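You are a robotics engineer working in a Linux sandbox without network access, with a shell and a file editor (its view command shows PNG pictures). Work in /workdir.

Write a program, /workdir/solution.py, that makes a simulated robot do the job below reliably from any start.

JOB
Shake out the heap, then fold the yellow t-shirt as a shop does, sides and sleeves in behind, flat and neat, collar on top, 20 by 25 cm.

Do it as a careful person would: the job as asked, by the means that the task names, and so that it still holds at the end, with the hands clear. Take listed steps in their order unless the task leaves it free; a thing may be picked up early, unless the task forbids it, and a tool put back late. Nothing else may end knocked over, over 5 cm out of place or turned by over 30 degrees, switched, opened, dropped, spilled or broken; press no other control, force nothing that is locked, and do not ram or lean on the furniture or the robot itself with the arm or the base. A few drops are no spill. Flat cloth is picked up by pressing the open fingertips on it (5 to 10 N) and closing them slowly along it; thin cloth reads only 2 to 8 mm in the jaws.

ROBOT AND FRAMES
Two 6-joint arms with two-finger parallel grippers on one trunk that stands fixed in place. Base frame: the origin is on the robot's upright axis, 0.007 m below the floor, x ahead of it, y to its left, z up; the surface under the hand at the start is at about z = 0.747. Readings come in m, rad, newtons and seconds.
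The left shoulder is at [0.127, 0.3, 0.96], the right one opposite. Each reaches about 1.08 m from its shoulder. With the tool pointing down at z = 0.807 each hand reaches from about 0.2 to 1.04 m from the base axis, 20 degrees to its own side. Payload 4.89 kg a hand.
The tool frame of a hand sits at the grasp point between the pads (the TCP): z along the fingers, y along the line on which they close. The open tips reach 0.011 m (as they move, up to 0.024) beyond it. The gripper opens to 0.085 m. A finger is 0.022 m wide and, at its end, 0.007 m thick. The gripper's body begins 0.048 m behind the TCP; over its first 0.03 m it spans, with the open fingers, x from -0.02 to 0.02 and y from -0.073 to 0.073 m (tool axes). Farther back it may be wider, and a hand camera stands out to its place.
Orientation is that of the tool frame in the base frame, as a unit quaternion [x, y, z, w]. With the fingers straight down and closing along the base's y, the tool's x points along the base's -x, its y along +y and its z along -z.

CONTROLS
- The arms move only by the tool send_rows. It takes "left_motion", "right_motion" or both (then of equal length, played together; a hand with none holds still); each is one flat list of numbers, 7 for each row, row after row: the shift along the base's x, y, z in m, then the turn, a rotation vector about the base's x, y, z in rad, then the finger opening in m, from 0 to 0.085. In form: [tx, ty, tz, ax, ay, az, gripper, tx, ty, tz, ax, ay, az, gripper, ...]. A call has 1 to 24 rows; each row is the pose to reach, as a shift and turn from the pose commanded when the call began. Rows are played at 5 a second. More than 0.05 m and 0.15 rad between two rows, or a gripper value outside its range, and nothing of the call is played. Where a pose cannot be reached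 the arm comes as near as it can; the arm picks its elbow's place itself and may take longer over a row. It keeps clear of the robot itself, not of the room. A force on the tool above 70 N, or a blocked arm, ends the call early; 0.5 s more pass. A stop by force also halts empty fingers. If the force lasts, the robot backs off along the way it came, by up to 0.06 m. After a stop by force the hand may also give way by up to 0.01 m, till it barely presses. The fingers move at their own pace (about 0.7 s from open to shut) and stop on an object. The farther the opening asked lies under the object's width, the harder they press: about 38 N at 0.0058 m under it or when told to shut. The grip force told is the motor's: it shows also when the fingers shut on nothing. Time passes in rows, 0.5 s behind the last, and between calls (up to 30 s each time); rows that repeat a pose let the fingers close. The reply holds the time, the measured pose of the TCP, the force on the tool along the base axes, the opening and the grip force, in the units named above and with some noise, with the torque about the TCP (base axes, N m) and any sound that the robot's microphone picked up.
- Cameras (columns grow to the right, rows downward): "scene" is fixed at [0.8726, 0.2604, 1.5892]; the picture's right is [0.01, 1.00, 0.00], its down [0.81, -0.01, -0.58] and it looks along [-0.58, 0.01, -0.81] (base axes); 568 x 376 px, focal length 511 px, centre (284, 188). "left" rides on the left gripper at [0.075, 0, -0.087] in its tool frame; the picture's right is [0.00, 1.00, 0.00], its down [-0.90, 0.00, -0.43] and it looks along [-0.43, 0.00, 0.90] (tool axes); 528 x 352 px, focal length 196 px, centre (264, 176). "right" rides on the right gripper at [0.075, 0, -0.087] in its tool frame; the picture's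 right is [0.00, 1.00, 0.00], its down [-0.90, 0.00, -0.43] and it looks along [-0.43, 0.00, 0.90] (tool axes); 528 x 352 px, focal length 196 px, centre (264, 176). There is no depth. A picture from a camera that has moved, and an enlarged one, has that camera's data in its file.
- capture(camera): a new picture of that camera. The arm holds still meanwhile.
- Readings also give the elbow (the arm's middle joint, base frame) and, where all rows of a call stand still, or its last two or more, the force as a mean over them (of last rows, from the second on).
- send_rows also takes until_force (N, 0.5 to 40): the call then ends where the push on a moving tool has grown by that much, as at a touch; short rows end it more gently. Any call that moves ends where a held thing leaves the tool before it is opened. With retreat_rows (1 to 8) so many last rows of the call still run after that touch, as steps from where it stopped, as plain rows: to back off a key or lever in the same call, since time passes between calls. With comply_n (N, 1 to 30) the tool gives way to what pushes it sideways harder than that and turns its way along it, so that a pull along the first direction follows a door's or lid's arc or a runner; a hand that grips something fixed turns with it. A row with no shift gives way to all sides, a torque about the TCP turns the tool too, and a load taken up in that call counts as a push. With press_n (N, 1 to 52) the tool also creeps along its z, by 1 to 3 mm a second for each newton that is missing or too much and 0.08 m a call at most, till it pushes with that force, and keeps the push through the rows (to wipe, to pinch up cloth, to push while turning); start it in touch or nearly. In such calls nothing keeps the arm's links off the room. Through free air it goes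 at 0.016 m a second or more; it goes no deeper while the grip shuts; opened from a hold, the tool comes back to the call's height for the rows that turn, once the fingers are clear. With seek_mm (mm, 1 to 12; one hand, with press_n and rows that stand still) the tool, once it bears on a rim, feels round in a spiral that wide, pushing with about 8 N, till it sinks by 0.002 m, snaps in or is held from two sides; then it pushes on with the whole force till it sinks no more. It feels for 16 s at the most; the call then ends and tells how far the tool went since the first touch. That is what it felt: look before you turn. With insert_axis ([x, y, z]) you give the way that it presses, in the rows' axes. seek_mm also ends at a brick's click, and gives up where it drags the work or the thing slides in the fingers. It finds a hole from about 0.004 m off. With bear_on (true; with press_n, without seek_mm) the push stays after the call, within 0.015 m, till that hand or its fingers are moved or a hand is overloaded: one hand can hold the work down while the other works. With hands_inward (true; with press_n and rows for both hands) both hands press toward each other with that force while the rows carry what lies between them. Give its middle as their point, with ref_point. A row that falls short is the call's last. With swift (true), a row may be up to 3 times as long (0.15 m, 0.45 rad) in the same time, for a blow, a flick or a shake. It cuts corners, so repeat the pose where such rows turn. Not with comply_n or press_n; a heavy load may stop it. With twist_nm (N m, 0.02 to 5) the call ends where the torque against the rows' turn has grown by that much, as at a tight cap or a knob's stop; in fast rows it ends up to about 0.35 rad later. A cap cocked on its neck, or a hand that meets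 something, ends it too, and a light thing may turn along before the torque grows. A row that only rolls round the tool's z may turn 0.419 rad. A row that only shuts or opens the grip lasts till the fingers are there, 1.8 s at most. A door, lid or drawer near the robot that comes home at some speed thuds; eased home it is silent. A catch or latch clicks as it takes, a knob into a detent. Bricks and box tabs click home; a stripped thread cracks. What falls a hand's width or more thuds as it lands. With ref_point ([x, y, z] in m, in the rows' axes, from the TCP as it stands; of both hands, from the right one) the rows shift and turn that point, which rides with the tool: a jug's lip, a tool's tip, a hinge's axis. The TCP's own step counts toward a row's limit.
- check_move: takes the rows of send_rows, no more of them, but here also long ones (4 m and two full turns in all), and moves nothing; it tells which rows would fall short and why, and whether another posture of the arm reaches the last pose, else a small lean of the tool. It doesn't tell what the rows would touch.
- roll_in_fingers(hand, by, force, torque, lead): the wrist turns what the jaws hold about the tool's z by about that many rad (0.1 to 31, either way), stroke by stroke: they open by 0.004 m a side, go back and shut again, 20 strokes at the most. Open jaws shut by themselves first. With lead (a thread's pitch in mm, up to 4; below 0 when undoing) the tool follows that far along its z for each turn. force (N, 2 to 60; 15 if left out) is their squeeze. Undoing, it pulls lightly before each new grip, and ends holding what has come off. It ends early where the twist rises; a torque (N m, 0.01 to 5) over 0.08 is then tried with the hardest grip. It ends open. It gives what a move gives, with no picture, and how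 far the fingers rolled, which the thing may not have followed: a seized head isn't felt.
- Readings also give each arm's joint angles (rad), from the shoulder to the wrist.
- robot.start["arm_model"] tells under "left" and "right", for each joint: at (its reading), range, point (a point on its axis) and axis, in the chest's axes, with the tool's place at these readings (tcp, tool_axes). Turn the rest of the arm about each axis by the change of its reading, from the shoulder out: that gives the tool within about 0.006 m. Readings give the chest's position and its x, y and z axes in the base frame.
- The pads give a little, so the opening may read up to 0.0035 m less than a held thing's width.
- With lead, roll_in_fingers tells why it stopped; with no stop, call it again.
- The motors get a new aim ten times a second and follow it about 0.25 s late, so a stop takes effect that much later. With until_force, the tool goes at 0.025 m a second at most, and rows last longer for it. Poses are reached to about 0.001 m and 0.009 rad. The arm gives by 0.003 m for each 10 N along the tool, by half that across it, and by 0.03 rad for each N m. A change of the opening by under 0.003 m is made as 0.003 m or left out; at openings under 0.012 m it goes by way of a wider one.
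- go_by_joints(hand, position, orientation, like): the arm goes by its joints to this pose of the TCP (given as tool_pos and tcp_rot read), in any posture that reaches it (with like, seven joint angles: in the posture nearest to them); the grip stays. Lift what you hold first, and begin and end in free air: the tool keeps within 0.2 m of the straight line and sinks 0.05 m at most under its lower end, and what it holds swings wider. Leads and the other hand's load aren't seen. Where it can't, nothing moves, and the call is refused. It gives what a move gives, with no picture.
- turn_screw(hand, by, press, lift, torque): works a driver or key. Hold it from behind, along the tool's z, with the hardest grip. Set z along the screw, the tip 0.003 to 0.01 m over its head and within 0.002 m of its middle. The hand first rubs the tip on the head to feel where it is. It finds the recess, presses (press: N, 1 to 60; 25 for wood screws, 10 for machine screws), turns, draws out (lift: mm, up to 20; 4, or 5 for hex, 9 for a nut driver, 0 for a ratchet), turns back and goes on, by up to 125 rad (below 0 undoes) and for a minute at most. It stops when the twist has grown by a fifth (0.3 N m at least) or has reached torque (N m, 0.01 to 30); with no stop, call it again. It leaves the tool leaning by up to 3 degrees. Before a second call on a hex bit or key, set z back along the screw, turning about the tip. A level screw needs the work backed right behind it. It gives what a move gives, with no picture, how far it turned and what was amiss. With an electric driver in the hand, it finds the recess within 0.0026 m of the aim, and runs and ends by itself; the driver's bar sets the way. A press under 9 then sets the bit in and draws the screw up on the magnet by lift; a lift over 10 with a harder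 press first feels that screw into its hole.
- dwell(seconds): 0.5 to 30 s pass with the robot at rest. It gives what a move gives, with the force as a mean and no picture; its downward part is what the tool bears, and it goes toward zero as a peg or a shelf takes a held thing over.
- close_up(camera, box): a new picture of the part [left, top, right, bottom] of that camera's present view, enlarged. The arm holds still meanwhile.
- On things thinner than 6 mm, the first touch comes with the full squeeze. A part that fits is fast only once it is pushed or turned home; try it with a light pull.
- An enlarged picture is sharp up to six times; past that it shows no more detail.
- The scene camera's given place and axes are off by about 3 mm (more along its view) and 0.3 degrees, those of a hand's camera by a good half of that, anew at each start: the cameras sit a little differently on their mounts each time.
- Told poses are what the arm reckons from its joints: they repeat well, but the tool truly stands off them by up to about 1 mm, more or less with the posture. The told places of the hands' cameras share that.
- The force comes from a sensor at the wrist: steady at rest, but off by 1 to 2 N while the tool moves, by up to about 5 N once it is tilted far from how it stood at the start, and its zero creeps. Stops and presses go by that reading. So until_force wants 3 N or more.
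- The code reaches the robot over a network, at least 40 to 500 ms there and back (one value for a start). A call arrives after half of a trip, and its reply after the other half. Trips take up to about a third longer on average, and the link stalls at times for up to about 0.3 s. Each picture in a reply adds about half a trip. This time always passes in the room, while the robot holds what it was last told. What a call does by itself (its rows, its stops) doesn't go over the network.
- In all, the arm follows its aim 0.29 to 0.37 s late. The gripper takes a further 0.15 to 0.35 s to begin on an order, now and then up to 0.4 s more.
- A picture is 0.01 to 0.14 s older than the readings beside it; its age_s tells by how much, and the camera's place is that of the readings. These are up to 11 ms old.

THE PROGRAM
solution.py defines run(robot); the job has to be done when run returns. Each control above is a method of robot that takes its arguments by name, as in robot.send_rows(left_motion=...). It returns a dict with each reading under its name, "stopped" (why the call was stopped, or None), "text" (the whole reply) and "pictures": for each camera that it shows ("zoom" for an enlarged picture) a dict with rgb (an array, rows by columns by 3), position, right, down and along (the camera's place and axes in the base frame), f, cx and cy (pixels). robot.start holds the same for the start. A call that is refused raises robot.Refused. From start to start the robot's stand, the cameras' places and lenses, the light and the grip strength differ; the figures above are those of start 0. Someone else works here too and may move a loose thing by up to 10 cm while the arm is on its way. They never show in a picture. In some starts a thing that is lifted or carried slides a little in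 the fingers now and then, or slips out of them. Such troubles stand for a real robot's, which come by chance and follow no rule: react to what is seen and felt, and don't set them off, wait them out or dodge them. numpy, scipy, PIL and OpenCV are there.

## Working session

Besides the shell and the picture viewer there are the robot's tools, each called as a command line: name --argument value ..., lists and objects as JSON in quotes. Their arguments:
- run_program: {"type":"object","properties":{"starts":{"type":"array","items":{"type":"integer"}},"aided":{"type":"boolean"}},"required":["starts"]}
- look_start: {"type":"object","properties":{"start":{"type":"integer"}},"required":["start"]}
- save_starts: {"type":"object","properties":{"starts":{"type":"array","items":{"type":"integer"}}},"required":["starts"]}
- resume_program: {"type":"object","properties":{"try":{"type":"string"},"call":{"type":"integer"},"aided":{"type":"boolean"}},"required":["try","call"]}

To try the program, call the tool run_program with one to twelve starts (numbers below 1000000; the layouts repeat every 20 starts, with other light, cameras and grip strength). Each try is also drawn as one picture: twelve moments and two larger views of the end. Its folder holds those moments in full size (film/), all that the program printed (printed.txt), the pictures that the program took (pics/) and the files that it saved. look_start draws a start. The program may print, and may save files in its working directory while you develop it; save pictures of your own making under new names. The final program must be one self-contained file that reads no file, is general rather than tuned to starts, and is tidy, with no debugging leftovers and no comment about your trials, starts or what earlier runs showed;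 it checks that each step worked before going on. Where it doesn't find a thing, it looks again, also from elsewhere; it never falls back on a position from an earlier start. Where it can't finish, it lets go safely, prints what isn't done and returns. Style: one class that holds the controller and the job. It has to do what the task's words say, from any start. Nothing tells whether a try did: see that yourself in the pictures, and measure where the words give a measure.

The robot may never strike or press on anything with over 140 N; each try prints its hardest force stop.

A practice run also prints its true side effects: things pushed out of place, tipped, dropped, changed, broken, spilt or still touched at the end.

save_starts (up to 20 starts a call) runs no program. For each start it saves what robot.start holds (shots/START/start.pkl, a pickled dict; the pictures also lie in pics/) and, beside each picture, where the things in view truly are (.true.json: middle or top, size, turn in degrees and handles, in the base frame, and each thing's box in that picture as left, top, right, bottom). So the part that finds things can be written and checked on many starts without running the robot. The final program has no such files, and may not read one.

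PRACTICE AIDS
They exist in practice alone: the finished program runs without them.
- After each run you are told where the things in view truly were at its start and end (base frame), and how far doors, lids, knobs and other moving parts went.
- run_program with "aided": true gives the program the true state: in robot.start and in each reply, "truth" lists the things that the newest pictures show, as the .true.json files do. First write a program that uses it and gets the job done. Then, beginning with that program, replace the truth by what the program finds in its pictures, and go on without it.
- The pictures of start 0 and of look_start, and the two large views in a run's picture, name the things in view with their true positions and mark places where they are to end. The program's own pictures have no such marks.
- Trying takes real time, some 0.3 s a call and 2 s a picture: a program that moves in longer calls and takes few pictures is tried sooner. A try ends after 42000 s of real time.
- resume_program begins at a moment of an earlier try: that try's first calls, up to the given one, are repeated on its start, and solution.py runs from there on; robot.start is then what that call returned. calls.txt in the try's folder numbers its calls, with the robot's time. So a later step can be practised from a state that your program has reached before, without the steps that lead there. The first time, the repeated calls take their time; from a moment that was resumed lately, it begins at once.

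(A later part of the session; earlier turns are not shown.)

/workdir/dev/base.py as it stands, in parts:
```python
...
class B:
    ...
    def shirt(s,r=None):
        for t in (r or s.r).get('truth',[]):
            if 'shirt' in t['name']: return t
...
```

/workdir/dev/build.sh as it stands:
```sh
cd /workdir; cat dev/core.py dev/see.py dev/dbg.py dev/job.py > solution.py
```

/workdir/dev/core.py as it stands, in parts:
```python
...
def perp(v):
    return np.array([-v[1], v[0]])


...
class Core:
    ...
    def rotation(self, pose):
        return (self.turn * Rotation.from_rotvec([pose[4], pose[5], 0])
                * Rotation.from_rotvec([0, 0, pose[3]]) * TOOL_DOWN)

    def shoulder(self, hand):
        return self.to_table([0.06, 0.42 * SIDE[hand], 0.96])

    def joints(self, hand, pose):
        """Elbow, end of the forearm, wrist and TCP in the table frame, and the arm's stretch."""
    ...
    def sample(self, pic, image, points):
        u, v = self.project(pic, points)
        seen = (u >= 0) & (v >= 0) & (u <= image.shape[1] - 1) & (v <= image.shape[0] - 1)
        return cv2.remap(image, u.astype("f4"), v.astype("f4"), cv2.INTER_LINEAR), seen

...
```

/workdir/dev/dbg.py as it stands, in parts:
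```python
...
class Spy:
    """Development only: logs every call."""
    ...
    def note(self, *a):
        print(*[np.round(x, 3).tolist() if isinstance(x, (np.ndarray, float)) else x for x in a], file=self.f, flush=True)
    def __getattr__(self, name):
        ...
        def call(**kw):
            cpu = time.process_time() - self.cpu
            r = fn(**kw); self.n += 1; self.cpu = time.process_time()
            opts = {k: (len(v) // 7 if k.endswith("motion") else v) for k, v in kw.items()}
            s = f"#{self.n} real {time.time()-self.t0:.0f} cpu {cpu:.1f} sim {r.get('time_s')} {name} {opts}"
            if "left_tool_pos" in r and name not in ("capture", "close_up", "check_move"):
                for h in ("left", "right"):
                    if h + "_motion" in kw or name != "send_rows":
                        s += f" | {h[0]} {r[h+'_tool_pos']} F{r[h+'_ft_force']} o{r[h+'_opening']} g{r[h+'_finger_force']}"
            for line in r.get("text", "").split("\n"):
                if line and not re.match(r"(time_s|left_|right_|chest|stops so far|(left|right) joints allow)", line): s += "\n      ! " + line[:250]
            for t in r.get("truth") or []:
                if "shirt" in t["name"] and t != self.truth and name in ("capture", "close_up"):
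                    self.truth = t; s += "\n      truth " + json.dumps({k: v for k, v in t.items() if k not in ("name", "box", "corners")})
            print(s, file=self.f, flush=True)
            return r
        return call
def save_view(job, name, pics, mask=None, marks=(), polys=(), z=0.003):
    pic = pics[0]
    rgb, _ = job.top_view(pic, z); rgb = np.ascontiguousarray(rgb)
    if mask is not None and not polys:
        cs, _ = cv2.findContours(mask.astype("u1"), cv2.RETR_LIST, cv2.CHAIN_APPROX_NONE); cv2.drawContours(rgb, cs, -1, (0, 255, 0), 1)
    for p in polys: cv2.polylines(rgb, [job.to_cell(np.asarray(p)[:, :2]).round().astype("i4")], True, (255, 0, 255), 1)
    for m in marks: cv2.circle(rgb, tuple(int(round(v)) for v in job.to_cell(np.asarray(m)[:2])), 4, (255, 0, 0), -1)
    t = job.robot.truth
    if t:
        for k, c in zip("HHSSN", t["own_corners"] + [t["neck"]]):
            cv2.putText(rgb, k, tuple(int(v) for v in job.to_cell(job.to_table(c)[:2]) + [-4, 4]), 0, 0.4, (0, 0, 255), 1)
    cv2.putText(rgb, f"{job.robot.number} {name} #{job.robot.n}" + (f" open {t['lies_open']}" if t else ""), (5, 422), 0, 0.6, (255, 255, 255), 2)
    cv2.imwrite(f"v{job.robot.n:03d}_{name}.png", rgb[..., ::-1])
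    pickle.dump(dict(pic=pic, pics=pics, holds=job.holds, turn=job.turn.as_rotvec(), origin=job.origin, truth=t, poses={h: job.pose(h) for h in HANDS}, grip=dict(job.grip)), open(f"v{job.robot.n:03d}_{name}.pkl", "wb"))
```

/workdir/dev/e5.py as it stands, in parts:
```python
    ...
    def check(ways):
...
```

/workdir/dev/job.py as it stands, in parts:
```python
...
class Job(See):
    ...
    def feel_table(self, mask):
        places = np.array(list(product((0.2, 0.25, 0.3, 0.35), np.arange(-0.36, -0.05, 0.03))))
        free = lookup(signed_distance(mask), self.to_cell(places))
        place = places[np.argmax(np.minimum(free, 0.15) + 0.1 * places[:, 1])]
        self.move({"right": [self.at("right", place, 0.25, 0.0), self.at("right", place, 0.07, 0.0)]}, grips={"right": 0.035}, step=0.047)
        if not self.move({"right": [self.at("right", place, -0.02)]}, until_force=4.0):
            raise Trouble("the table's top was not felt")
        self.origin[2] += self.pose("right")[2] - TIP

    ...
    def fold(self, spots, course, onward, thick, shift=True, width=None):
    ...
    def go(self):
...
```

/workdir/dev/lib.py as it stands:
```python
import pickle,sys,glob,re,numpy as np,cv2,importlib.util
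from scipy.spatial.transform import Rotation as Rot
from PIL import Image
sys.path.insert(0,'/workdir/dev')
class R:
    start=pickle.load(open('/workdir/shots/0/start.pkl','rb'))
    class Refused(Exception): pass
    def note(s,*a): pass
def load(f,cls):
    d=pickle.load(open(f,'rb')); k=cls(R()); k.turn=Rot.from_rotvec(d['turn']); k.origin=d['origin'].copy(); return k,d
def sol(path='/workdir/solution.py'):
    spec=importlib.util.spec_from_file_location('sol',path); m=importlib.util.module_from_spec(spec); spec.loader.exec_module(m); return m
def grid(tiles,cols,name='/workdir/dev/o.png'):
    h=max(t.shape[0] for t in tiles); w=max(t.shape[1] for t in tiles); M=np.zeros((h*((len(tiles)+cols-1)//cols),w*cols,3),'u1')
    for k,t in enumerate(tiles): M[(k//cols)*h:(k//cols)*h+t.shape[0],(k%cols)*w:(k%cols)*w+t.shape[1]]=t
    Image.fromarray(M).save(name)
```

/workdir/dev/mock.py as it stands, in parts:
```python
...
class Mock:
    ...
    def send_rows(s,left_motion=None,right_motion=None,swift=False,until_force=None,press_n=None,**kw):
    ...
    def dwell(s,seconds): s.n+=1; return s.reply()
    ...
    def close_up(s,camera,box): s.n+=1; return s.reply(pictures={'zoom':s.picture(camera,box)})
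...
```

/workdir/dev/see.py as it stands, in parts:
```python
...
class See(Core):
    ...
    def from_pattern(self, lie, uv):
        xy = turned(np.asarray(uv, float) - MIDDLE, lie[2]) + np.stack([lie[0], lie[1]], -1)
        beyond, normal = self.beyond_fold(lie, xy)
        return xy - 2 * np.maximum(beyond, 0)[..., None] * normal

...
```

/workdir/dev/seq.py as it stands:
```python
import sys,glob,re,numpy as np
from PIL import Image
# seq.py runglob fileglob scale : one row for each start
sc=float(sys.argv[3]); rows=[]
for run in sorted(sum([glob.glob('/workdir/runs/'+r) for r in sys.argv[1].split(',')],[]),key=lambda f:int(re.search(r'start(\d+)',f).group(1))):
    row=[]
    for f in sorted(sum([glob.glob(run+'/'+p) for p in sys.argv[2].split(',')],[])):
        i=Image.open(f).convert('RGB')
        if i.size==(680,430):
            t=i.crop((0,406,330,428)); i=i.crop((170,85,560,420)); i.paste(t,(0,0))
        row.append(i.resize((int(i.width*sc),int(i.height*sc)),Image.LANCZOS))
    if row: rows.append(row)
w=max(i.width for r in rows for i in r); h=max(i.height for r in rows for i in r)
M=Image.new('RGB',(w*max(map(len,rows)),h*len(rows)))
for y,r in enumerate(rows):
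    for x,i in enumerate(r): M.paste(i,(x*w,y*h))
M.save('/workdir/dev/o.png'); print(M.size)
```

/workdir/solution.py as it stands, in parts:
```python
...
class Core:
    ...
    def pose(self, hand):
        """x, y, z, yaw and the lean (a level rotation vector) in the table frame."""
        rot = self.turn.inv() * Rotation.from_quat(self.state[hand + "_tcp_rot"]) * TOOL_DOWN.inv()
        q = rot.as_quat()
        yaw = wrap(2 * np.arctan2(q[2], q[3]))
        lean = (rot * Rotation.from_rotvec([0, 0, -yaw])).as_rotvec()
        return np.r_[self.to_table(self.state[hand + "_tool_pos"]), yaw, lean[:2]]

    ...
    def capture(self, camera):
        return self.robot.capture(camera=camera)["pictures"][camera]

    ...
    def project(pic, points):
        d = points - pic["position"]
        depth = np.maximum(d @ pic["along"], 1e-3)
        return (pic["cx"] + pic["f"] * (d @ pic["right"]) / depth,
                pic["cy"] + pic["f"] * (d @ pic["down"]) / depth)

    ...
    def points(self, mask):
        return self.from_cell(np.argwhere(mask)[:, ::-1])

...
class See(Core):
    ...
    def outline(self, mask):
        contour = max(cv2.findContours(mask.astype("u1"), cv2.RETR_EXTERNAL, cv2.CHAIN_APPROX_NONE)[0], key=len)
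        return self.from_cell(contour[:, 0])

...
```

```bash
cd /workdir; cat > dev/t_check2.py <<'E'
import sys; sys.path.insert(0,'/workdir/dev')
from lib import *
from collections import Counter
from scipy.optimize import minimize
m=sol(); k=m.See(R())
D=sum([pickle.load(open(f,'rb'))[0] for f in glob.glob('/workdir/runs/010_*/check.pkl')],[])
for P,r,t,_ in D:
    if 'body' in t or 'joint 3' in t:
        h=t.split()[0]; J,s=k.joints(h,P[h]); print(h,P[h].round(2).tolist(),round(s,2),J[2:5].round(2).tolist(),t[42:110])
D=[d for d in D if 'every' in d[2] or 'other arm' in d[2]]; y=np.array(['every' in d[2] for d in D])
J={h:np.array([k.joints(h,d[0][h])[0] for d in D]) for h in m.HANDS}; RM={h:np.array([k.rotation(d[0][h]).as_matrix() for d in D]) for h in m.HANDS}
def body(h,p):
    upper,elbow,forearm,knuckle,wrist,tcp=J[h].transpose(1,0,2); root=k.shoulder(h)+upper-elbow
    tool=np.array([(0,0,0,p[4]),(0,0,-.08,p[5]),(-.015,0,-.13,p[6]),(0,0,-.185,p[7]),(0,0,-.242-p[10],p[11]),(0,.045,-.06,p[8]),(0,-.045,-.06,p[8]),(.075,0,-.095,p[9])])
    C=np.concatenate([np.linspace(root,upper,6)[1:],np.linspace(elbow,forearm,6),[(forearm+knuckle)/2,knuckle],(tcp[:,None]+tool[:,:3]@RM[h].transpose(0,2,1)).transpose(1,0,2)])
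    return C,np.r_[np.full(4,p[0]),p[1],p[12],np.full(4,p[2]),np.full(3,p[3]),tool[:,3]]
def gap(p):
    (a,ra),(b,rb)=body('left',p),body('right',p); return (np.linalg.norm(a[:,None]-b,axis=-1)-(ra[:,None]+rb)[...,None]).min((0,1))
p0=np.array([.06,.075,.048,.05,.025,.04,.045,.045,.028,.035,.01,.055,.06])
res=minimize(lambda p:np.logaddexp(0,-np.where(y,1,-1)*gap(p/100)/.005).mean()+.002*((p-100*p0)**2).sum(),100*p0,method='L-BFGS-B',options=dict(eps=1e-2,maxiter=25))
p=res.x/100; print(p.round(3)); g=gap(p)
for lo in np.arange(-.03,.04,.005): s=(g>=lo)&(g<lo+.005); print(round(lo,3),y[s].sum(),(~y[s]).sum())
E
python dev/t_check2.py
```

```text
left [0.82, -0.33, 0.03, 1.96, -1.19, -1.21] 0.89 [[0.74, -0.07, -0.1], [0.66, -0.17, -0.1], [0.65, -0.16, -0.0]] joint 3 at its end (1 is at the shoulder); short by 0.064 m and 0.17
left [0.87, -0.31, 0.03, 1.94, -1.14, -1.26] 0.91 [[0.78, -0.05, -0.1], [0.71, -0.16, -0.1], [0.7, -0.15, -0.0]] joint 3 at its end (1 is at the shoulder); short by 0.084 m and 0.20
left [0.8, -0.32, 0.03, 1.73, -1.77, -0.66] 0.94 [[0.82, -0.02, -0.14], [0.75, -0.13, -0.14], [0.72, -0.11, -0.05]] joint 3 at its end (1 is at the shoulder); short by 0.121 m and 0.31
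right [0.26, -0.26, 0.16, -1.6, 0.5, -0.2] 0.17 [[0.06, -0.41, 0.39], [0.14, -0.32, 0.39], [0.22, -0.38, 0.37]]  the arm would meet the robot's body; short by 0.067 m and 0.244 rad
left [0.28, 0.27, 0.16, 0.38, -0.48, -0.44] 0.2 [[0.03, 0.33, 0.39], [0.15, 0.29, 0.39], [0.18, 0.38, 0.35]] the arm would meet the robot's body; short by 0.073 m and 0.122 rad;
right [0.27, -0.28, 0.35, 2.15, 0.37, -0.39] 0.38 [[0.02, -0.33, 0.58], [0.14, -0.28, 0.58], [0.18, -0.37, 0.56]]  the arm would meet the robot's body; short by 0.031 m and 0.209 rad
left [0.25, 0.32, 0.35, 1.77, -0.0, -0.46] 0.33 [[-0.01, 0.36, 0.53], [0.07, 0.26, 0.53], [0.14, 0.32, 0.57]] the arm would meet the robot's body; short by 0.012 m and 0.07 rad; 
right [0.25, -0.04, 0.03, 2.11, -0.18, -0.49] 0.31 [[0.2, -0.15, 0.23], [0.09, -0.09, 0.23], [0.14, 0.0, 0.24]]  the arm would meet the robot's body; short by 0.005 m and 0.017 rad
left [0.86, -0.32, 0.16, 1.47, -1.16, -1.25] 0.87 [[0.77, -0.06, 0.03], [0.69, -0.17, 0.03], [0.68, -0.16, 0.13]] joint 3 at its end (1 is at the shoulder); short by 0.047 m and 0.12
right [0.84, 0.28, 0.03, -1.94, 0.92, -1.56] 0.9 [[0.73, 0.07, -0.13], [0.66, 0.17, -0.13], [0.64, 0.16, -0.03]]  joint 3 at its end (1 is at the shoulder); short by 0.061 m and 0.1
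right [0.87, 0.32, 0.35, 1.44, 1.02, -0.76] 0.83 [[0.77, 0.0, 0.33], [0.71, 0.11, 0.33], [0.73, 0.13, 0.42]]  joint 3 at its end (1 is at the shoulder); short by 0.018 m and 0.0
right [0.26, -0.29, 0.16, -0.39, 0.38, -0.29] 0.19 [[0.03, -0.37, 0.39], [0.14, -0.29, 0.39], [0.19, -0.37, 0.37]]  the arm would meet the robot's body; short by 0.063 m and 0.087 rad
left [0.25, 0.33, 0.16, 0.12, 0.0, -0.0] 0.2 [[0.12, 0.43, 0.4], [0.15, 0.31, 0.4], [0.25, 0.33, 0.4]] the arm would meet the robot's body; short by 0.009 m and 0.0 rad; n
left [0.25, -0.27, 0.03, 1.22, -0.57, -0.41] 0.49 [[0.25, -0.03, 0.15], [0.13, -0.08, 0.15], [0.16, -0.15, 0.22]] the arm would meet the robot's body; short by 0.004 m and 0.0 rad; n
right [0.24, -0.33, 0.16, 0.71, 0.38, -0.13] 0.2 [[0.05, -0.39, 0.41], [0.17, -0.34, 0.41], [0.21, -0.42, 0.38]]  the arm would meet the robot's body; short by 0.09 m and 0.14 rad; 
right [0.32, -0.35, 0.35, -0.82, 0.57, -0.45] 0.36 [[0.07, -0.43, 0.57], [0.19, -0.39, 0.57], [0.22, -0.47, 0.53]]  the arm would meet the robot's body; short by 0.046 m and 0.157 rad
right [0.26, -0.19, 0.03, -0.15, -0.57, -0.52] 0.25 [[0.19, -0.21, 0.23], [0.09, -0.14, 0.23], [0.15, -0.06, 0.2]]  the arm would meet the robot's body; short by 0.015 m and 0.017 rad
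left [0.31, 0.3, 0.35, 0.81, -0.31, -0.59] 0.35 [[0.02, 0.33, 0.55], [0.13, 0.28, 0.55], [0.17, 0.37, 0.54]] the arm would meet the robot's body; short by 0.037 m and 0.122 rad;
left [0.25, -0.08, 0.03, -0.83, -0.26, -0.53] 0.34 [[0.2, 0.11, 0.18], [0.09, 0.06, 0.18], [0.12, -0.02, 0.23]] the arm would meet the robot's body; short by 0.004 m and 0.0 rad; n
left [0.28, -0.16, 0.03, 0.19, -0.45, -0.56] 0.4 [[0.23, 0.06, 0.15], [0.12, 0.01, 0.15], [0.16, -0.06, 0.21]] the arm would meet the robot's body; short by 0.004 m and 0.0 rad; n
left [0.26, 0.03, 0.03, 0.46, 0.16, -0.56] 0.31 [[0.2, 0.14, 0.22], [0.09, 0.08, 0.22], [0.14, -0.01, 0.23]] the arm would meet the robot's body; short by 0.004 m and 0.0 rad; n
right [0.24, 0.14, 0.03, 0.14, -0.07, -0.6] 0.46 [[0.2, 0.02, 0.22], [0.07, 0.06, 0.22], [0.11, 0.16, 0.23]]  the arm would meet the robot's body; short by 0.007 m and 0.0 rad; 
left [0.26, 0.25, 0.16, 0.71, -0.52, -0.44] 0.19 [[0.0, 0.34, 0.38], [0.12, 0.29, 0.38], [0.16, 0.37, 0.35]] the arm would meet the robot's body; short by 0.08 m and 0.157 rad; 
[0.056 0.084 0.056 0.047 0.023 0.033 0.037 0.043 0.02  0.021 0.022 0.046
 0.061]
-0.03 0 37
-0.025 0 46
-0.02 3 45
-0.015 8 43
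-0.01 24 35
-0.005 36 38
0.0 34 19
0.005 48 10
0.01 60 8
0.015 54 9
0.02 63 6
0.025 58 1
0.03 63 1
0.035 62 0
0.04 64 0
```

```bash
cd /workdir; python dev/seq.py '009_start1,009_start5,009_start7,009_start14,009_start0' 'v0[2-9]*.png' 0.68; python - <<'E'
from PIL import Image
i=Image.open('/workdir/dev/o.png'); i.crop((0,0,265*7,i.height)).save('/workdir/dev/o.png')
import pickle,glob,numpy as np
for n in (0,1,2,4,5,6,10,11,13):
    o=[]
    for f in sorted(glob.glob(f'/workdir/runs/009_start{n}/v*fold[0234].pkl')):
        d=pickle.load(open(f,'rb')); c=np.array(d['truth']['own_corners']); o.append(f"{f[-5]}: hem {np.linalg.norm(c[0]-c[1]):.3f} sl {np.linalg.norm(c[2]-c[3]):.3f} top {d['truth']['top_z']-d['origin'][2]:.3f}")
    print(n,o)
E
```

```text
(1855, 1135)
0 ['0: hem 0.307 sl 0.457 top 0.025', '2: hem 0.154 sl 0.069 top 0.029', '3: hem 0.241 sl 0.087 top 0.037']
1 ['0: hem 0.314 sl 0.461 top 0.033', '2: hem 0.103 sl 0.020 top 0.040', '3: hem 0.104 sl 0.016 top 0.058', '4: hem 0.153 sl 0.015 top 0.042']
2 ['0: hem 0.328 sl 0.352 top 0.034', '2: hem 0.081 sl 0.127 top 0.042', '3: hem 0.089 sl 0.075 top 0.045']
4 ['0: hem 0.316 sl 0.485 top 0.025', '2: hem 0.082 sl 0.039 top 0.038', '3: hem 0.090 sl 0.028 top 0.049']
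5 ['0: hem 0.334 sl 0.484 top 0.036', '2: hem 0.078 sl 0.085 top 0.041', '3: hem 0.096 sl 0.085 top 0.048', '4: hem 0.133 sl 0.078 top 0.044']
6 ['0: hem 0.335 sl 0.453 top 0.033', '2: hem 0.050 sl 0.012 top 0.043', '3: hem 0.055 sl 0.028 top 0.058']
10 ['0: hem 0.333 sl 0.418 top 0.031', '2: hem 0.152 sl 0.082 top 0.027', '3: hem 0.159 sl 0.057 top 0.038']
11 ['0: hem 0.318 sl 0.459 top 0.029', '2: hem 0.150 sl 0.048 top 0.029', '3: hem 0.255 sl 0.068 top 0.047']
13 ['0: hem 0.301 sl 0.417 top 0.034', '2: hem 0.115 sl 0.023 top 0.031', '3: hem 0.170 sl 0.036 top 0.042']
```

View /workdir/dev/o.png

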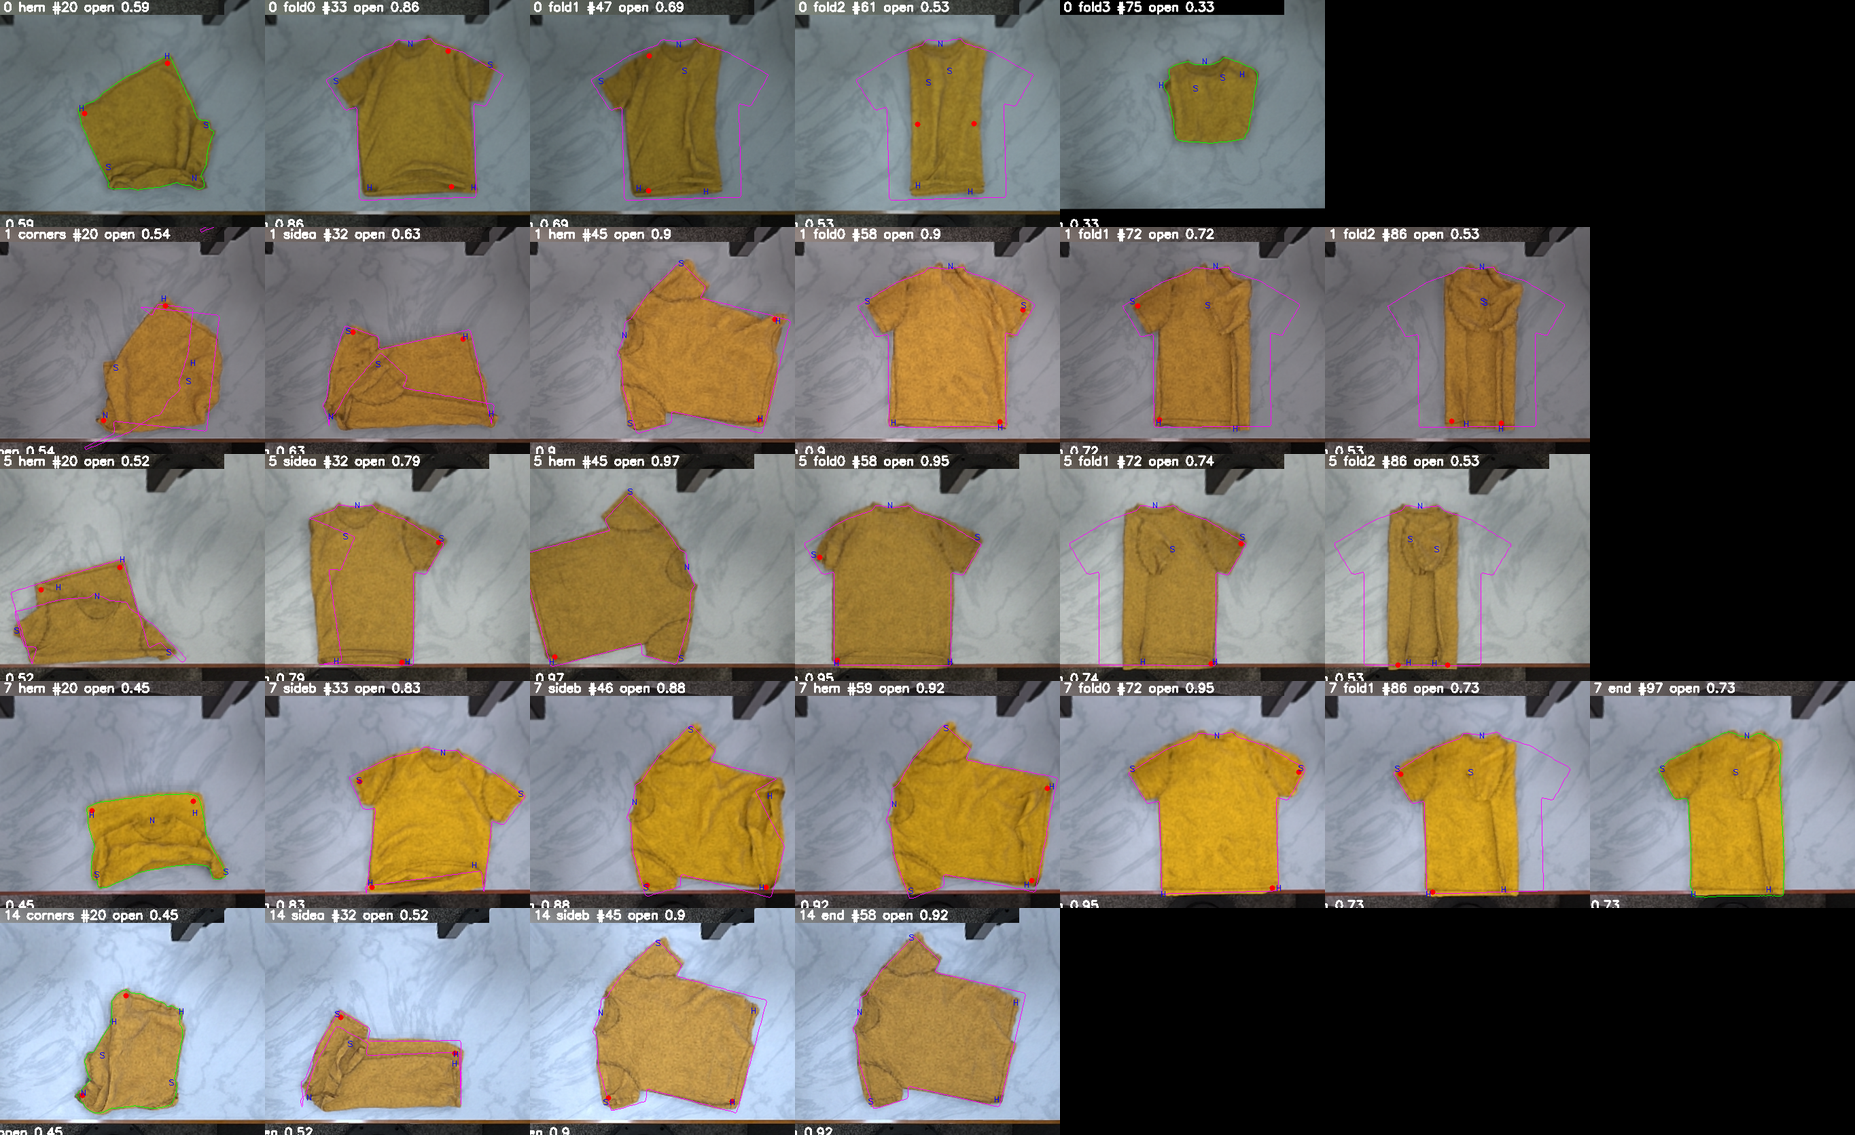

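```bash
cd /workdir; sh dev/build.sh; cat > dev/t_neck.py <<'E'
import sys; sys.path.insert(0,'/workdir/dev')
from lib import *
m=sol(); tiles=[]; S=[]
for f in sorted(glob.glob('/workdir/runs/00[89]_*/z*neck.pkl')):
    k,d=load(f,m.Job); c=np.array(d['truth']['own_corners'])[:,:2]; up=bool(m.perp(c[2]-c[0])@(c[3]-c[1])>0)
    U,V=np.meshgrid(np.arange(-.11,.11,.001),np.arange(.03,-.13,-.001)); xy=k.from_pattern(d['lie'],np.dstack([U,V]))
    P=np.dstack([xy,np.full_like(U,.006)])@k.turn.as_matrix().T+k.origin
    t,seen=k.sample(d['pic'],d['pic']['rgb'],P); t=np.clip(t*(210/np.percentile(t[...,0],97)),0,255).astype('u1')
    cv2.putText(t,f"{f.split('/')[-2][2:]} {f.split('/')[-1][1:4]} {'UP' if up else 'dn'}",(3,14),0,0.45,(255,0,0),1); S.append((up,t))
grid([t for u,t in sorted(S,key=lambda s:s[0])],8); print(len(S))
E
python dev/t_neck.py
```

```text
34
```

View /workdir/dev/o.png

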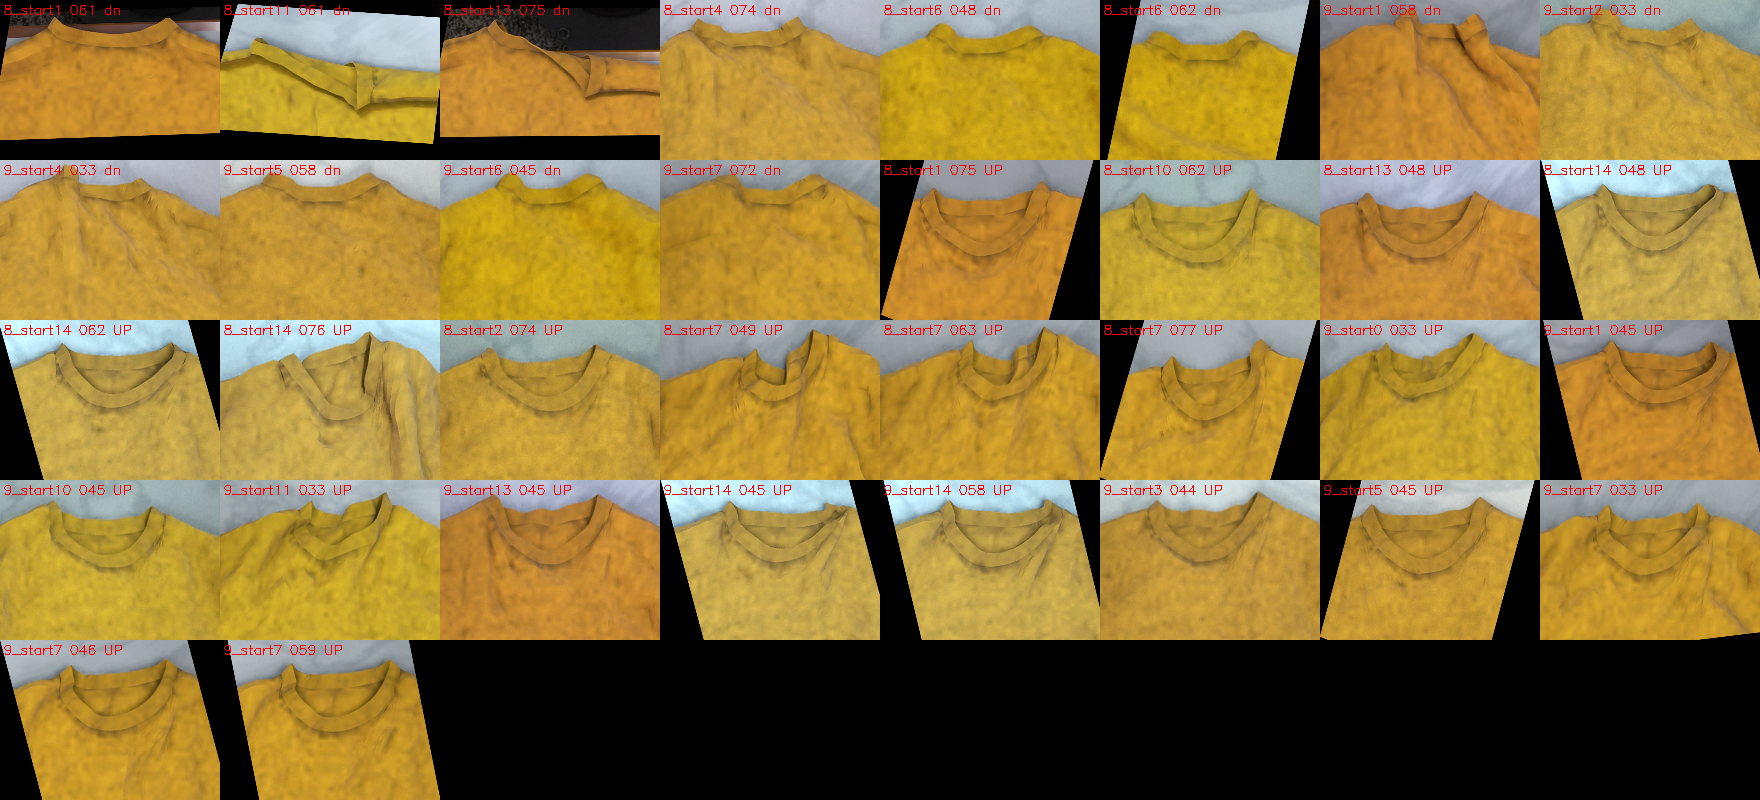

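```bash
cd /workdir; cat > dev/t_neck2.py <<'E'
import sys; sys.path.insert(0,'/workdir/dev')
from lib import *
from itertools import product
m=sol(); S=[]
def score(k,pic,lie,z=0.006):
    U,V=np.meshgrid(np.arange(-.08,.08,.001),np.arange(.035,-.115,-.001)); xy=k.from_pattern(lie,np.dstack([U,V]))
    P=np.dstack([xy,np.full_like(U,z)])@k.turn.as_matrix().T+k.origin
    rgb,seen=k.sample(pic,cv2.GaussianBlur(pic['rgb'].astype('f4'),(0,0),1.0)+4,P); rgb=np.maximum(rgb,4)
    tint=cv2.blur(np.log((rgb[...,0]+rgb[...,1])/(2*rgb[...,2])),(3,3))
    cloth=(tint>np.median(tint[100:][seen[100:]])*0.55)|~seen&(V<-.03)
    cloth=cv2.morphologyEx(cloth.astype('u1'),cv2.MORPH_CLOSE,np.ones((5,5),'u1'))
    deep=(cv2.distanceTransform(cloth,cv2.DIST_L2,5)>25)&(cv2.erode(seen.astype('u1'),np.ones((11,11),'u1'))>0)
    L=cv2.GaussianBlur(np.log(rgb[...,:2].sum(-1)),(0,0),1.2); gy,gx=np.gradient(L)
    best=0;where=None
    for R,tilt in product((20,30,45,70),(-.25,0,.25)):
        parts=[]
        for ts in np.split(np.arange(-23,24,2.),3):
            acc=0
            for t in ts:
                a=t/R+tilt; g=np.clip(-(gx*np.sin(a)+gy*np.cos(a)),-.04,.04)*deep
                acc=acc+np.roll(g,(-int(round(R*(np.cos(a)-np.cos(tilt)))),-int(round(R*(np.sin(a)-np.sin(tilt))))),(0,1))
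            parts.append(cv2.dilate((acc/len(ts)).astype('f4'),np.ones((3,1),'u1')))
        s=(np.min(parts,0)+np.mean(parts,0))[55:125,50:110]/2
        if s.max()>best: best=s.max(); where=(R,tilt,*np.unravel_index(s.argmax(),s.shape))
    return best,where
if __name__=='__main__':
  for f in sorted(glob.glob('/workdir/runs/00[89]_*/z*neck.pkl')):
    k,d=load(f,m.Job); c=np.array(d['truth']['own_corners'])[:,:2]; up=bool(m.perp(c[2]-c[0])@(c[3]-c[1])>0)
    b,w=score(k,d['pic'],d['lie']); S.append((up,round(float(b),4),f[14:-9],[float(x) for x in w]))
  for s in sorted(S): print(*s)
E
time python dev/t_neck2.py
```

```text
False 0.0092 009_start6/z045 [70.0, 0.25, 30.0, 4.0]
False 0.0093 008_start6/z062 [45.0, -0.25, 33.0, 49.0]
False 0.0102 008_start1/z061 [20.0, 0.25, 35.0, 4.0]
False 0.0117 008_start6/z048 [20.0, 0.0, 31.0, 57.0]
False 0.0118 009_start4/z033 [20.0, 0.0, 19.0, 51.0]
False 0.0119 008_start13/z075 [30.0, 0.0, 45.0, 59.0]
False 0.0119 009_start5/z058 [45.0, -0.25, 17.0, 45.0]
False 0.0124 008_start4/z074 [20.0, 0.25, 24.0, 47.0]
False 0.0143 009_start1/z058 [20.0, -0.25, 41.0, 59.0]
False 0.0149 009_start2/z033 [20.0, 0.0, 22.0, 57.0]
False 0.0149 009_start7/z072 [45.0, -0.25, 21.0, 59.0]
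False 0.0364 008_start11/z061 [30.0, -0.25, 54.0, 55.0]
True 0.0361 008_start14/z076 [30.0, -0.25, 49.0, 34.0]
True 0.0369 009_start11/z033 [30.0, 0.0, 28.0, 25.0]
True 0.0369 009_start13/z045 [45.0, 0.0, 33.0, 30.0]
True 0.0373 008_start7/z063 [70.0, 0.25, 26.0, 45.0]
True 0.0374 008_start7/z077 [30.0, 0.0, 49.0, 23.0]
True 0.0375 009_start10/z045 [45.0, 0.0, 37.0, 30.0]
True 0.0378 009_start3/z044 [45.0, 0.0, 30.0, 25.0]
True 0.0385 008_start7/z049 [30.0, 0.0, 30.0, 33.0]
True 0.0386 008_start10/z062 [45.0, 0.0, 52.0, 19.0]
True 0.0386 008_start13/z048 [70.0, 0.0, 46.0, 21.0]
True 0.0386 009_start0/z033 [70.0, 0.25, 24.0, 24.0]
True 0.0386 009_start14/z045 [45.0, -0.25, 29.0, 28.0]
True 0.0388 008_start14/z048 [45.0, -0.25, 37.0, 23.0]
True 0.0388 008_start14/z062 [45.0, -0.25, 34.0, 19.0]
True 0.0389 008_start2/z074 [45.0, 0.0, 40.0, 29.0]
True 0.039 009_start7/z059 [70.0, 0.0, 39.0, 33.0]
True 0.0391 008_start1/z075 [45.0, 0.0, 44.0, 24.0]
True 0.0392 009_start1/z045 [70.0, 0.0, 32.0, 41.0]
True 0.0392 009_start5/z045 [45.0, 0.0, 43.0, 26.0]
True 0.0393 009_start7/z033 [45.0, 0.0, 43.0, 28.0]
True 0.0394 009_start7/z046 [70.0, 0.0, 39.0, 32.0]
True 0.0397 009_start14/z058 [70.0, 0.0, 34.0, 32.0]
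real	0m1.547s
user	0m1.503s
sys	0m0.064s
```

```bash
cd /workdir; cp solution.py dev/old_solution.py; cat > dev/main.py <<'E'
"""Shakes out a heaped t-shirt and folds it as a shop does.

The shirt is lifted, stretched, shaken and drawn down onto the table until it lies flat, face down, with its hem
toward the robot. Then both sides are folded in, the hem is folded up, and the packet is turned over.

All planning is in the table's frame: from the middle of its near edge, x away from the robot, y to the left, z up.
A pose is (x, y, z, yaw, lean about x, lean about y) of a hand whose fingers point down.
A spot is a place on the cloth and the way along the table in which the fingers gather it.
A lie is (x, y, angle) of the shirt's pattern and (bearing, offset) of a line along which it is folded over.
"""
from itertools import combinations, permutations, product

import cv2
import numpy as np
from scipy import ndimage
from scipy.optimize import least_squares
from scipy.spatial.transform import Rotation

WIDTH, LENGTH = 0.20, 0.25
SPRING = 0.012  # how much wider than between its fold lines the packet comes to lie

HANDS = ("left", "right")
SIDE = {"left": 1.0, "right": -1.0}
TOOL_DOWN = Rotation.from_quat([0, 1, 0, 0])
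OPEN = 0.085
TIP, HOVER, HANG, LOOKOUT = 0.023, 0.16, 0.53, 0.56  # heights of the TCP over the table
HAND_BALLS = np.array([(0, 0, -0.264, 0.046), (0, 0, -0.185, 0.044), (-0.015, 0, -0.13, 0.045), (0, 0, -0.08, 0.036),
                       (0.075, 0, -0.095, 0.03), (0, 0.045, -0.06, 0.025), (0, -0.045, -0.06, 0.025), (0, 0, 0, 0.025)])

TABLE_DEPTH, TABLE_HALF_WIDTH = 0.80, 0.68
AWAY = np.array([1.0, 0.0])
PIXEL, MAP_SHAPE = 0.002, (430, 680)
YELLOW = 0.42

# The shirt's pattern: u across the chest, v up from the top of the collar.
HEM, SLEEVE = np.array([0.172, -0.465]), np.array([0.262, -0.107])
HALF = np.array([(0.05, 0.007), (0.062, -0.008), (0.143, -0.036), SLEEVE, (0.207, -0.198), (0.172, -0.19), HEM])
PATTERN = np.vstack([[(0.0, 0.0)], HALF, HALF[::-1] * [-1, 1]])
MIDDLE = np.array([0.0, -0.22])
NO_FOLD = (0.0, 9.0)


def unit(v):
    return np.asarray(v, float) / max(np.linalg.norm(v), 1e-9)


def perp(v):
    return np.array([-v[1], v[0]])


def bearing(v):
    return np.arctan2(v[1], v[0])


def wrap(angle):
    return (angle + np.pi) % (2 * np.pi) - np.pi


def turned(points, angle):
    c, s = np.cos(angle), np.sin(angle)
    return np.stack([c * points[..., 0] - s * points[..., 1], s * points[..., 0] + c * points[..., 1]], -1)


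def along_outline(polygon, count):
    ring = np.vstack([polygon, polygon[:1]])
    marks = np.r_[0, np.cumsum(np.linalg.norm(np.diff(ring, axis=0), axis=1))]
    return np.stack([np.interp(np.linspace(0, marks[-1], count, endpoint=False), marks, c) for c in ring.T], -1)


def signed_distance(mask):
    inside, outside = (cv2.distanceTransform(m.astype("u1"), cv2.DIST_L2, cv2.DIST_MASK_PRECISE) for m in (mask, ~mask))
    return PIXEL * np.where(mask, 0.5 - inside, outside - 0.5).astype("f4")


def lookup(field, cells):
    flat = cells.reshape(-1, cells.shape[-2], 2).astype("f4")
    return np.concatenate([cv2.remap(field, flat[k:k + 30000], None, cv2.INTER_LINEAR, borderMode=cv2.BORDER_REPLICATE)
                           for k in range(0, len(flat), 30000)]).reshape(cells.shape[:-1])


def to_cell(xy):
    return ([TABLE_DEPTH, TABLE_HALF_WIDTH] - np.asarray(xy, float))[..., ::-1] / PIXEL


def from_cell(cell):
    return [TABLE_DEPTH, TABLE_HALF_WIDTH] - np.asarray(cell, float)[..., ::-1] * PIXEL


class ShirtFolder:
    """The controller and the job. A step that fails raises RuntimeError."""

    def __init__(self, robot):
        cv2.setNumThreads(1)
        self.robot, self.state = robot, robot.start
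        self.grip = {hand: OPEN for hand in HANDS}
        self.turn, self.origin = Rotation.identity(), np.array([0.0, 0.0, 0.747])
        self.near, self.mid = 0.0, 0.0  # where the middle of the hem is laid
        self.level, self.view = 0.003, None  # of the last look: the cloth's height and the left hand's picture
        self.mask = self.field = self.outline = self.cloth = None
        self.held, self.true_corners = [], 0  # where the hands last let go, and how many held a corner
        self.looked_again = False
        self.axis = AWAY  # from the hem to the collar, while folding
        sheet = np.zeros((500, 500), "u1")
        cv2.fillPoly(sheet, [np.round(((PATTERN - MIDDLE) / PIXEL + 250) * 16).astype("i4")], 1, shift=4)
        self.sheet = signed_distance(sheet > 0) + PIXEL / 2

    # ---- frames and the arms' shape

    def to_base(self, points):
        return np.asarray(points, float) @ self.turn.as_matrix().T + self.origin

    def to_table(self, points):
        return (np.asarray(points, float) - self.origin) @ self.turn.as_matrix()

    def pose(self, hand):
        rot = self.turn.inv() * Rotation.from_quat(self.state[hand + "_tcp_rot"]) * TOOL_DOWN.inv()
        yaw = wrap(2 * np.arctan2(*rot.as_quat()[2:]))
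        lean = (rot * Rotation.from_rotvec([0, 0, -yaw])).as_rotvec()
        return np.r_[self.to_table(self.state[hand + "_tool_pos"]), yaw, lean[:2]]

    def poses(self, hands=HANDS):
        return {hand: self.pose(hand) for hand in hands}

    @staticmethod
    def rotation(pose):
        return Rotation.from_rotvec([pose[4], pose[5], 0]) * Rotation.from_rotvec([0, 0, pose[3]]) * TOOL_DOWN

    def shoulder(self, hand):
        return self.to_table([0.06, 0.42 * SIDE[hand], 0.96])

    def arm(self, hand, pose):
        """The ends of the upper arm and of the forearm, the wrist's middle joint, and how far the arm is stretched."""
        side, foot = SIDE[hand], self.shoulder(hand)
        along = self.rotation(pose).apply([0, 0, 1])
        wrist = pose[:3] - 0.242 * along
        swivel = bearing(wrist - foot) + side * np.arcsin(min(0.134 / np.linalg.norm((wrist - foot)[:2]), 1))
        out = np.array([np.cos(swivel), np.sin(swivel), 0])
        across = np.r_[perp(out), 0]
        knuckle = wrist - 0.1 * unit(np.cross(along, across))
        far, high = (knuckle - foot) @ out, knuckle[2] - foot[2]
        stretch = np.hypot(far, high)
        bend = np.arccos(np.clip((stretch ** 2 + 0.425 ** 2 - 0.392 ** 2) / (0.85 * stretch), -1, 1))
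        rise = np.arctan2(high, far) + bend
        elbow = foot + 0.425 * np.r_[np.cos(rise) * out[:2], np.sin(rise)]
        inset = 0.138 * side * across
        return (foot - inset, elbow - inset, elbow, knuckle + 0.127 * side * across, knuckle), stretch

    def at(self, hand, xy, z, yaw=0.0, lean=(0.0, 0.0)):
        """A pose, leant further as far as the arm's reach needs."""
        outward = -perp(unit(np.asarray(xy) - self.shoulder(hand)[:2]))
        pose = np.r_[xy, z, yaw, lean]
        for _ in range(34):
            stretch = self.arm(hand, pose)[1]
            if 0.17 < stretch < 0.80:
                break
            pose[4:] += 0.05 * outward * np.sign(stretch - 0.5)
        return pose

    def shifted(self, hand, pose, way, rise):
        return self.at(hand, pose[:2] + way, pose[2] + rise, pose[3], pose[4:])

    def balls(self, hand, pose):
        """The arm as rows of centre and radius: five for the upper arm, six for the forearm, then wrist and hand."""
        root, upper, elbow, forearm, knuckle = self.arm(hand, pose)[0]
        centres = np.vstack([np.linspace(root, upper, 6)[1:], np.linspace(elbow, forearm, 6), (forearm + knuckle) / 2,
                             knuckle, pose[:3] + self.rotation(pose).apply(HAND_BALLS[:, :3])])
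        return np.c_[centres, [0.056] * 4 + [0.084, 0.061] + [0.056] * 4 + [0.047] * 3 + list(HAND_BALLS[:, 3])]

    def room(self, poses):
        """The least gap that the arms leave to each other, themselves, the trunk, the walls and the wrists' stops."""
        def gap(a, b):
            return (np.linalg.norm(a[:, None, :3] - b[:, :3], axis=-1) - a[:, None, 3] - b[:, 3]).min()

        arms = {hand: self.balls(hand, poses[hand]) for hand in HANDS}
        gaps = [gap(*arms.values())]
        for hand, balls in arms.items():
            x, y, _, radii = balls.T
            yaw, swivel = poses[hand][3], bearing(balls[13, :3] - self.shoulder(hand))
            gaps += [gap(balls[:4], balls[12:]),
                     (np.minimum(TABLE_HALF_WIDTH + 0.045 - np.abs(y), TABLE_DEPTH + 0.01 - x) - radii).min(),
                     (np.linalg.norm(self.to_base(balls[5:, :3])[:, :2], axis=1) - radii[5:]).min() - 0.08,
                     0.3 * (2.9 - max(abs(yaw), abs(yaw - swivel)))]
        return min(gaps)

    def rooms(self, ways):
        return np.array([self.room(dict(zip(ways, poses))) for poses in zip(*ways.values())])

    # ---- moving

    def motions(self, ways):
        motions = {}
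        for hand, way in ways.items():
            here = self.state[hand + "_tool_pos"]
            back = Rotation.from_quat(self.state[hand + "_tcp_rot"]).inv()
            rows = [[*(self.to_base(pose[:3]) - here), *(self.turn * self.rotation(pose) * back).as_rotvec(),
                     self.grip[hand]] for pose in way]
            motions[hand + "_motion"] = np.ravel(rows).tolist()
        return motions

    def cut(self, ways, step, turn):
        """Cuts ways (hand -> poses, as many for each hand) into rows of an even pace."""
        ways = {hand: np.array([self.pose(hand), *way]) for hand, way in ways.items()}
        rows = 1e-6
        for way in ways.values():
            legs = np.diff(way, axis=0)
            shift, yaw, lean = (np.linalg.norm(part, axis=1) for part in np.split(legs, [3, 4], axis=1))
            spin = np.hypot(yaw, lean) + 0.5 * np.minimum(yaw, lean)
            rows = np.maximum(rows, np.maximum(shift / step, spin / turn))
        marks = np.r_[0, np.cumsum(rows)]
        times = np.linspace(0, marks[-1], int(np.ceil(marks[-1])) + 1)[1:]
        return {hand: np.stack([np.interp(times, marks, c) for c in way.T], -1) for hand, way in ways.items()}

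    def play(self, rows, **options):
        """Plays rows and checks that the hands arrived. With until_force, tells whether they met something."""
        for first in range(0, max(map(len, rows.values())), 24):
            part = {hand: way[first:first + 24] for hand, way in rows.items()}
            self.state = self.robot.send_rows(**self.motions(part), **options)
            if self.state["stopped"]:
                if "until_force" in options:
                    return True
                raise RuntimeError(f"a move was stopped ({self.state['stopped']})")
            if any(np.linalg.norm(self.pose(hand)[:3] - way[-1][:3]) > 0.02 for hand, way in part.items()):
                raise RuntimeError("a hand fell short of its aim")
        return False

    def move(self, ways, step=0.045, **options):
        swift = step > 0.05
        return self.play(self.cut(ways, step, 0.3 if swift else 0.13), swift=swift, **options)

    def clear(self, ways):
        return "fall short" not in self.robot.check_move(**self.motions(ways))["text"]

    def routes(self, goals):
        """Ways through the air to these poses, with both hands at once or one after the other; the roomiest first."""
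        def tightness(ways):
            return (np.minimum(self.rooms(self.cut(ways, 0.06, 0.3)) - 0.035, 0) ** 2).sum()

        stations = {hand: (pose, self.shifted(hand, pose, 0, max(HOVER - pose[2], 0)), goals[hand])
                    for hand, pose in self.poses().items()}
        both, early, late = (1, 2), (1, 2, 2, 2), (0, 0, 1, 2)
        return sorted(({hand: [stations[hand][k] for k in order] for hand, order in zip(HANDS, orders)}
                       for orders in ((both, both), (early, late), (late, early))), key=tightness)

    def travel(self, goals, opening):
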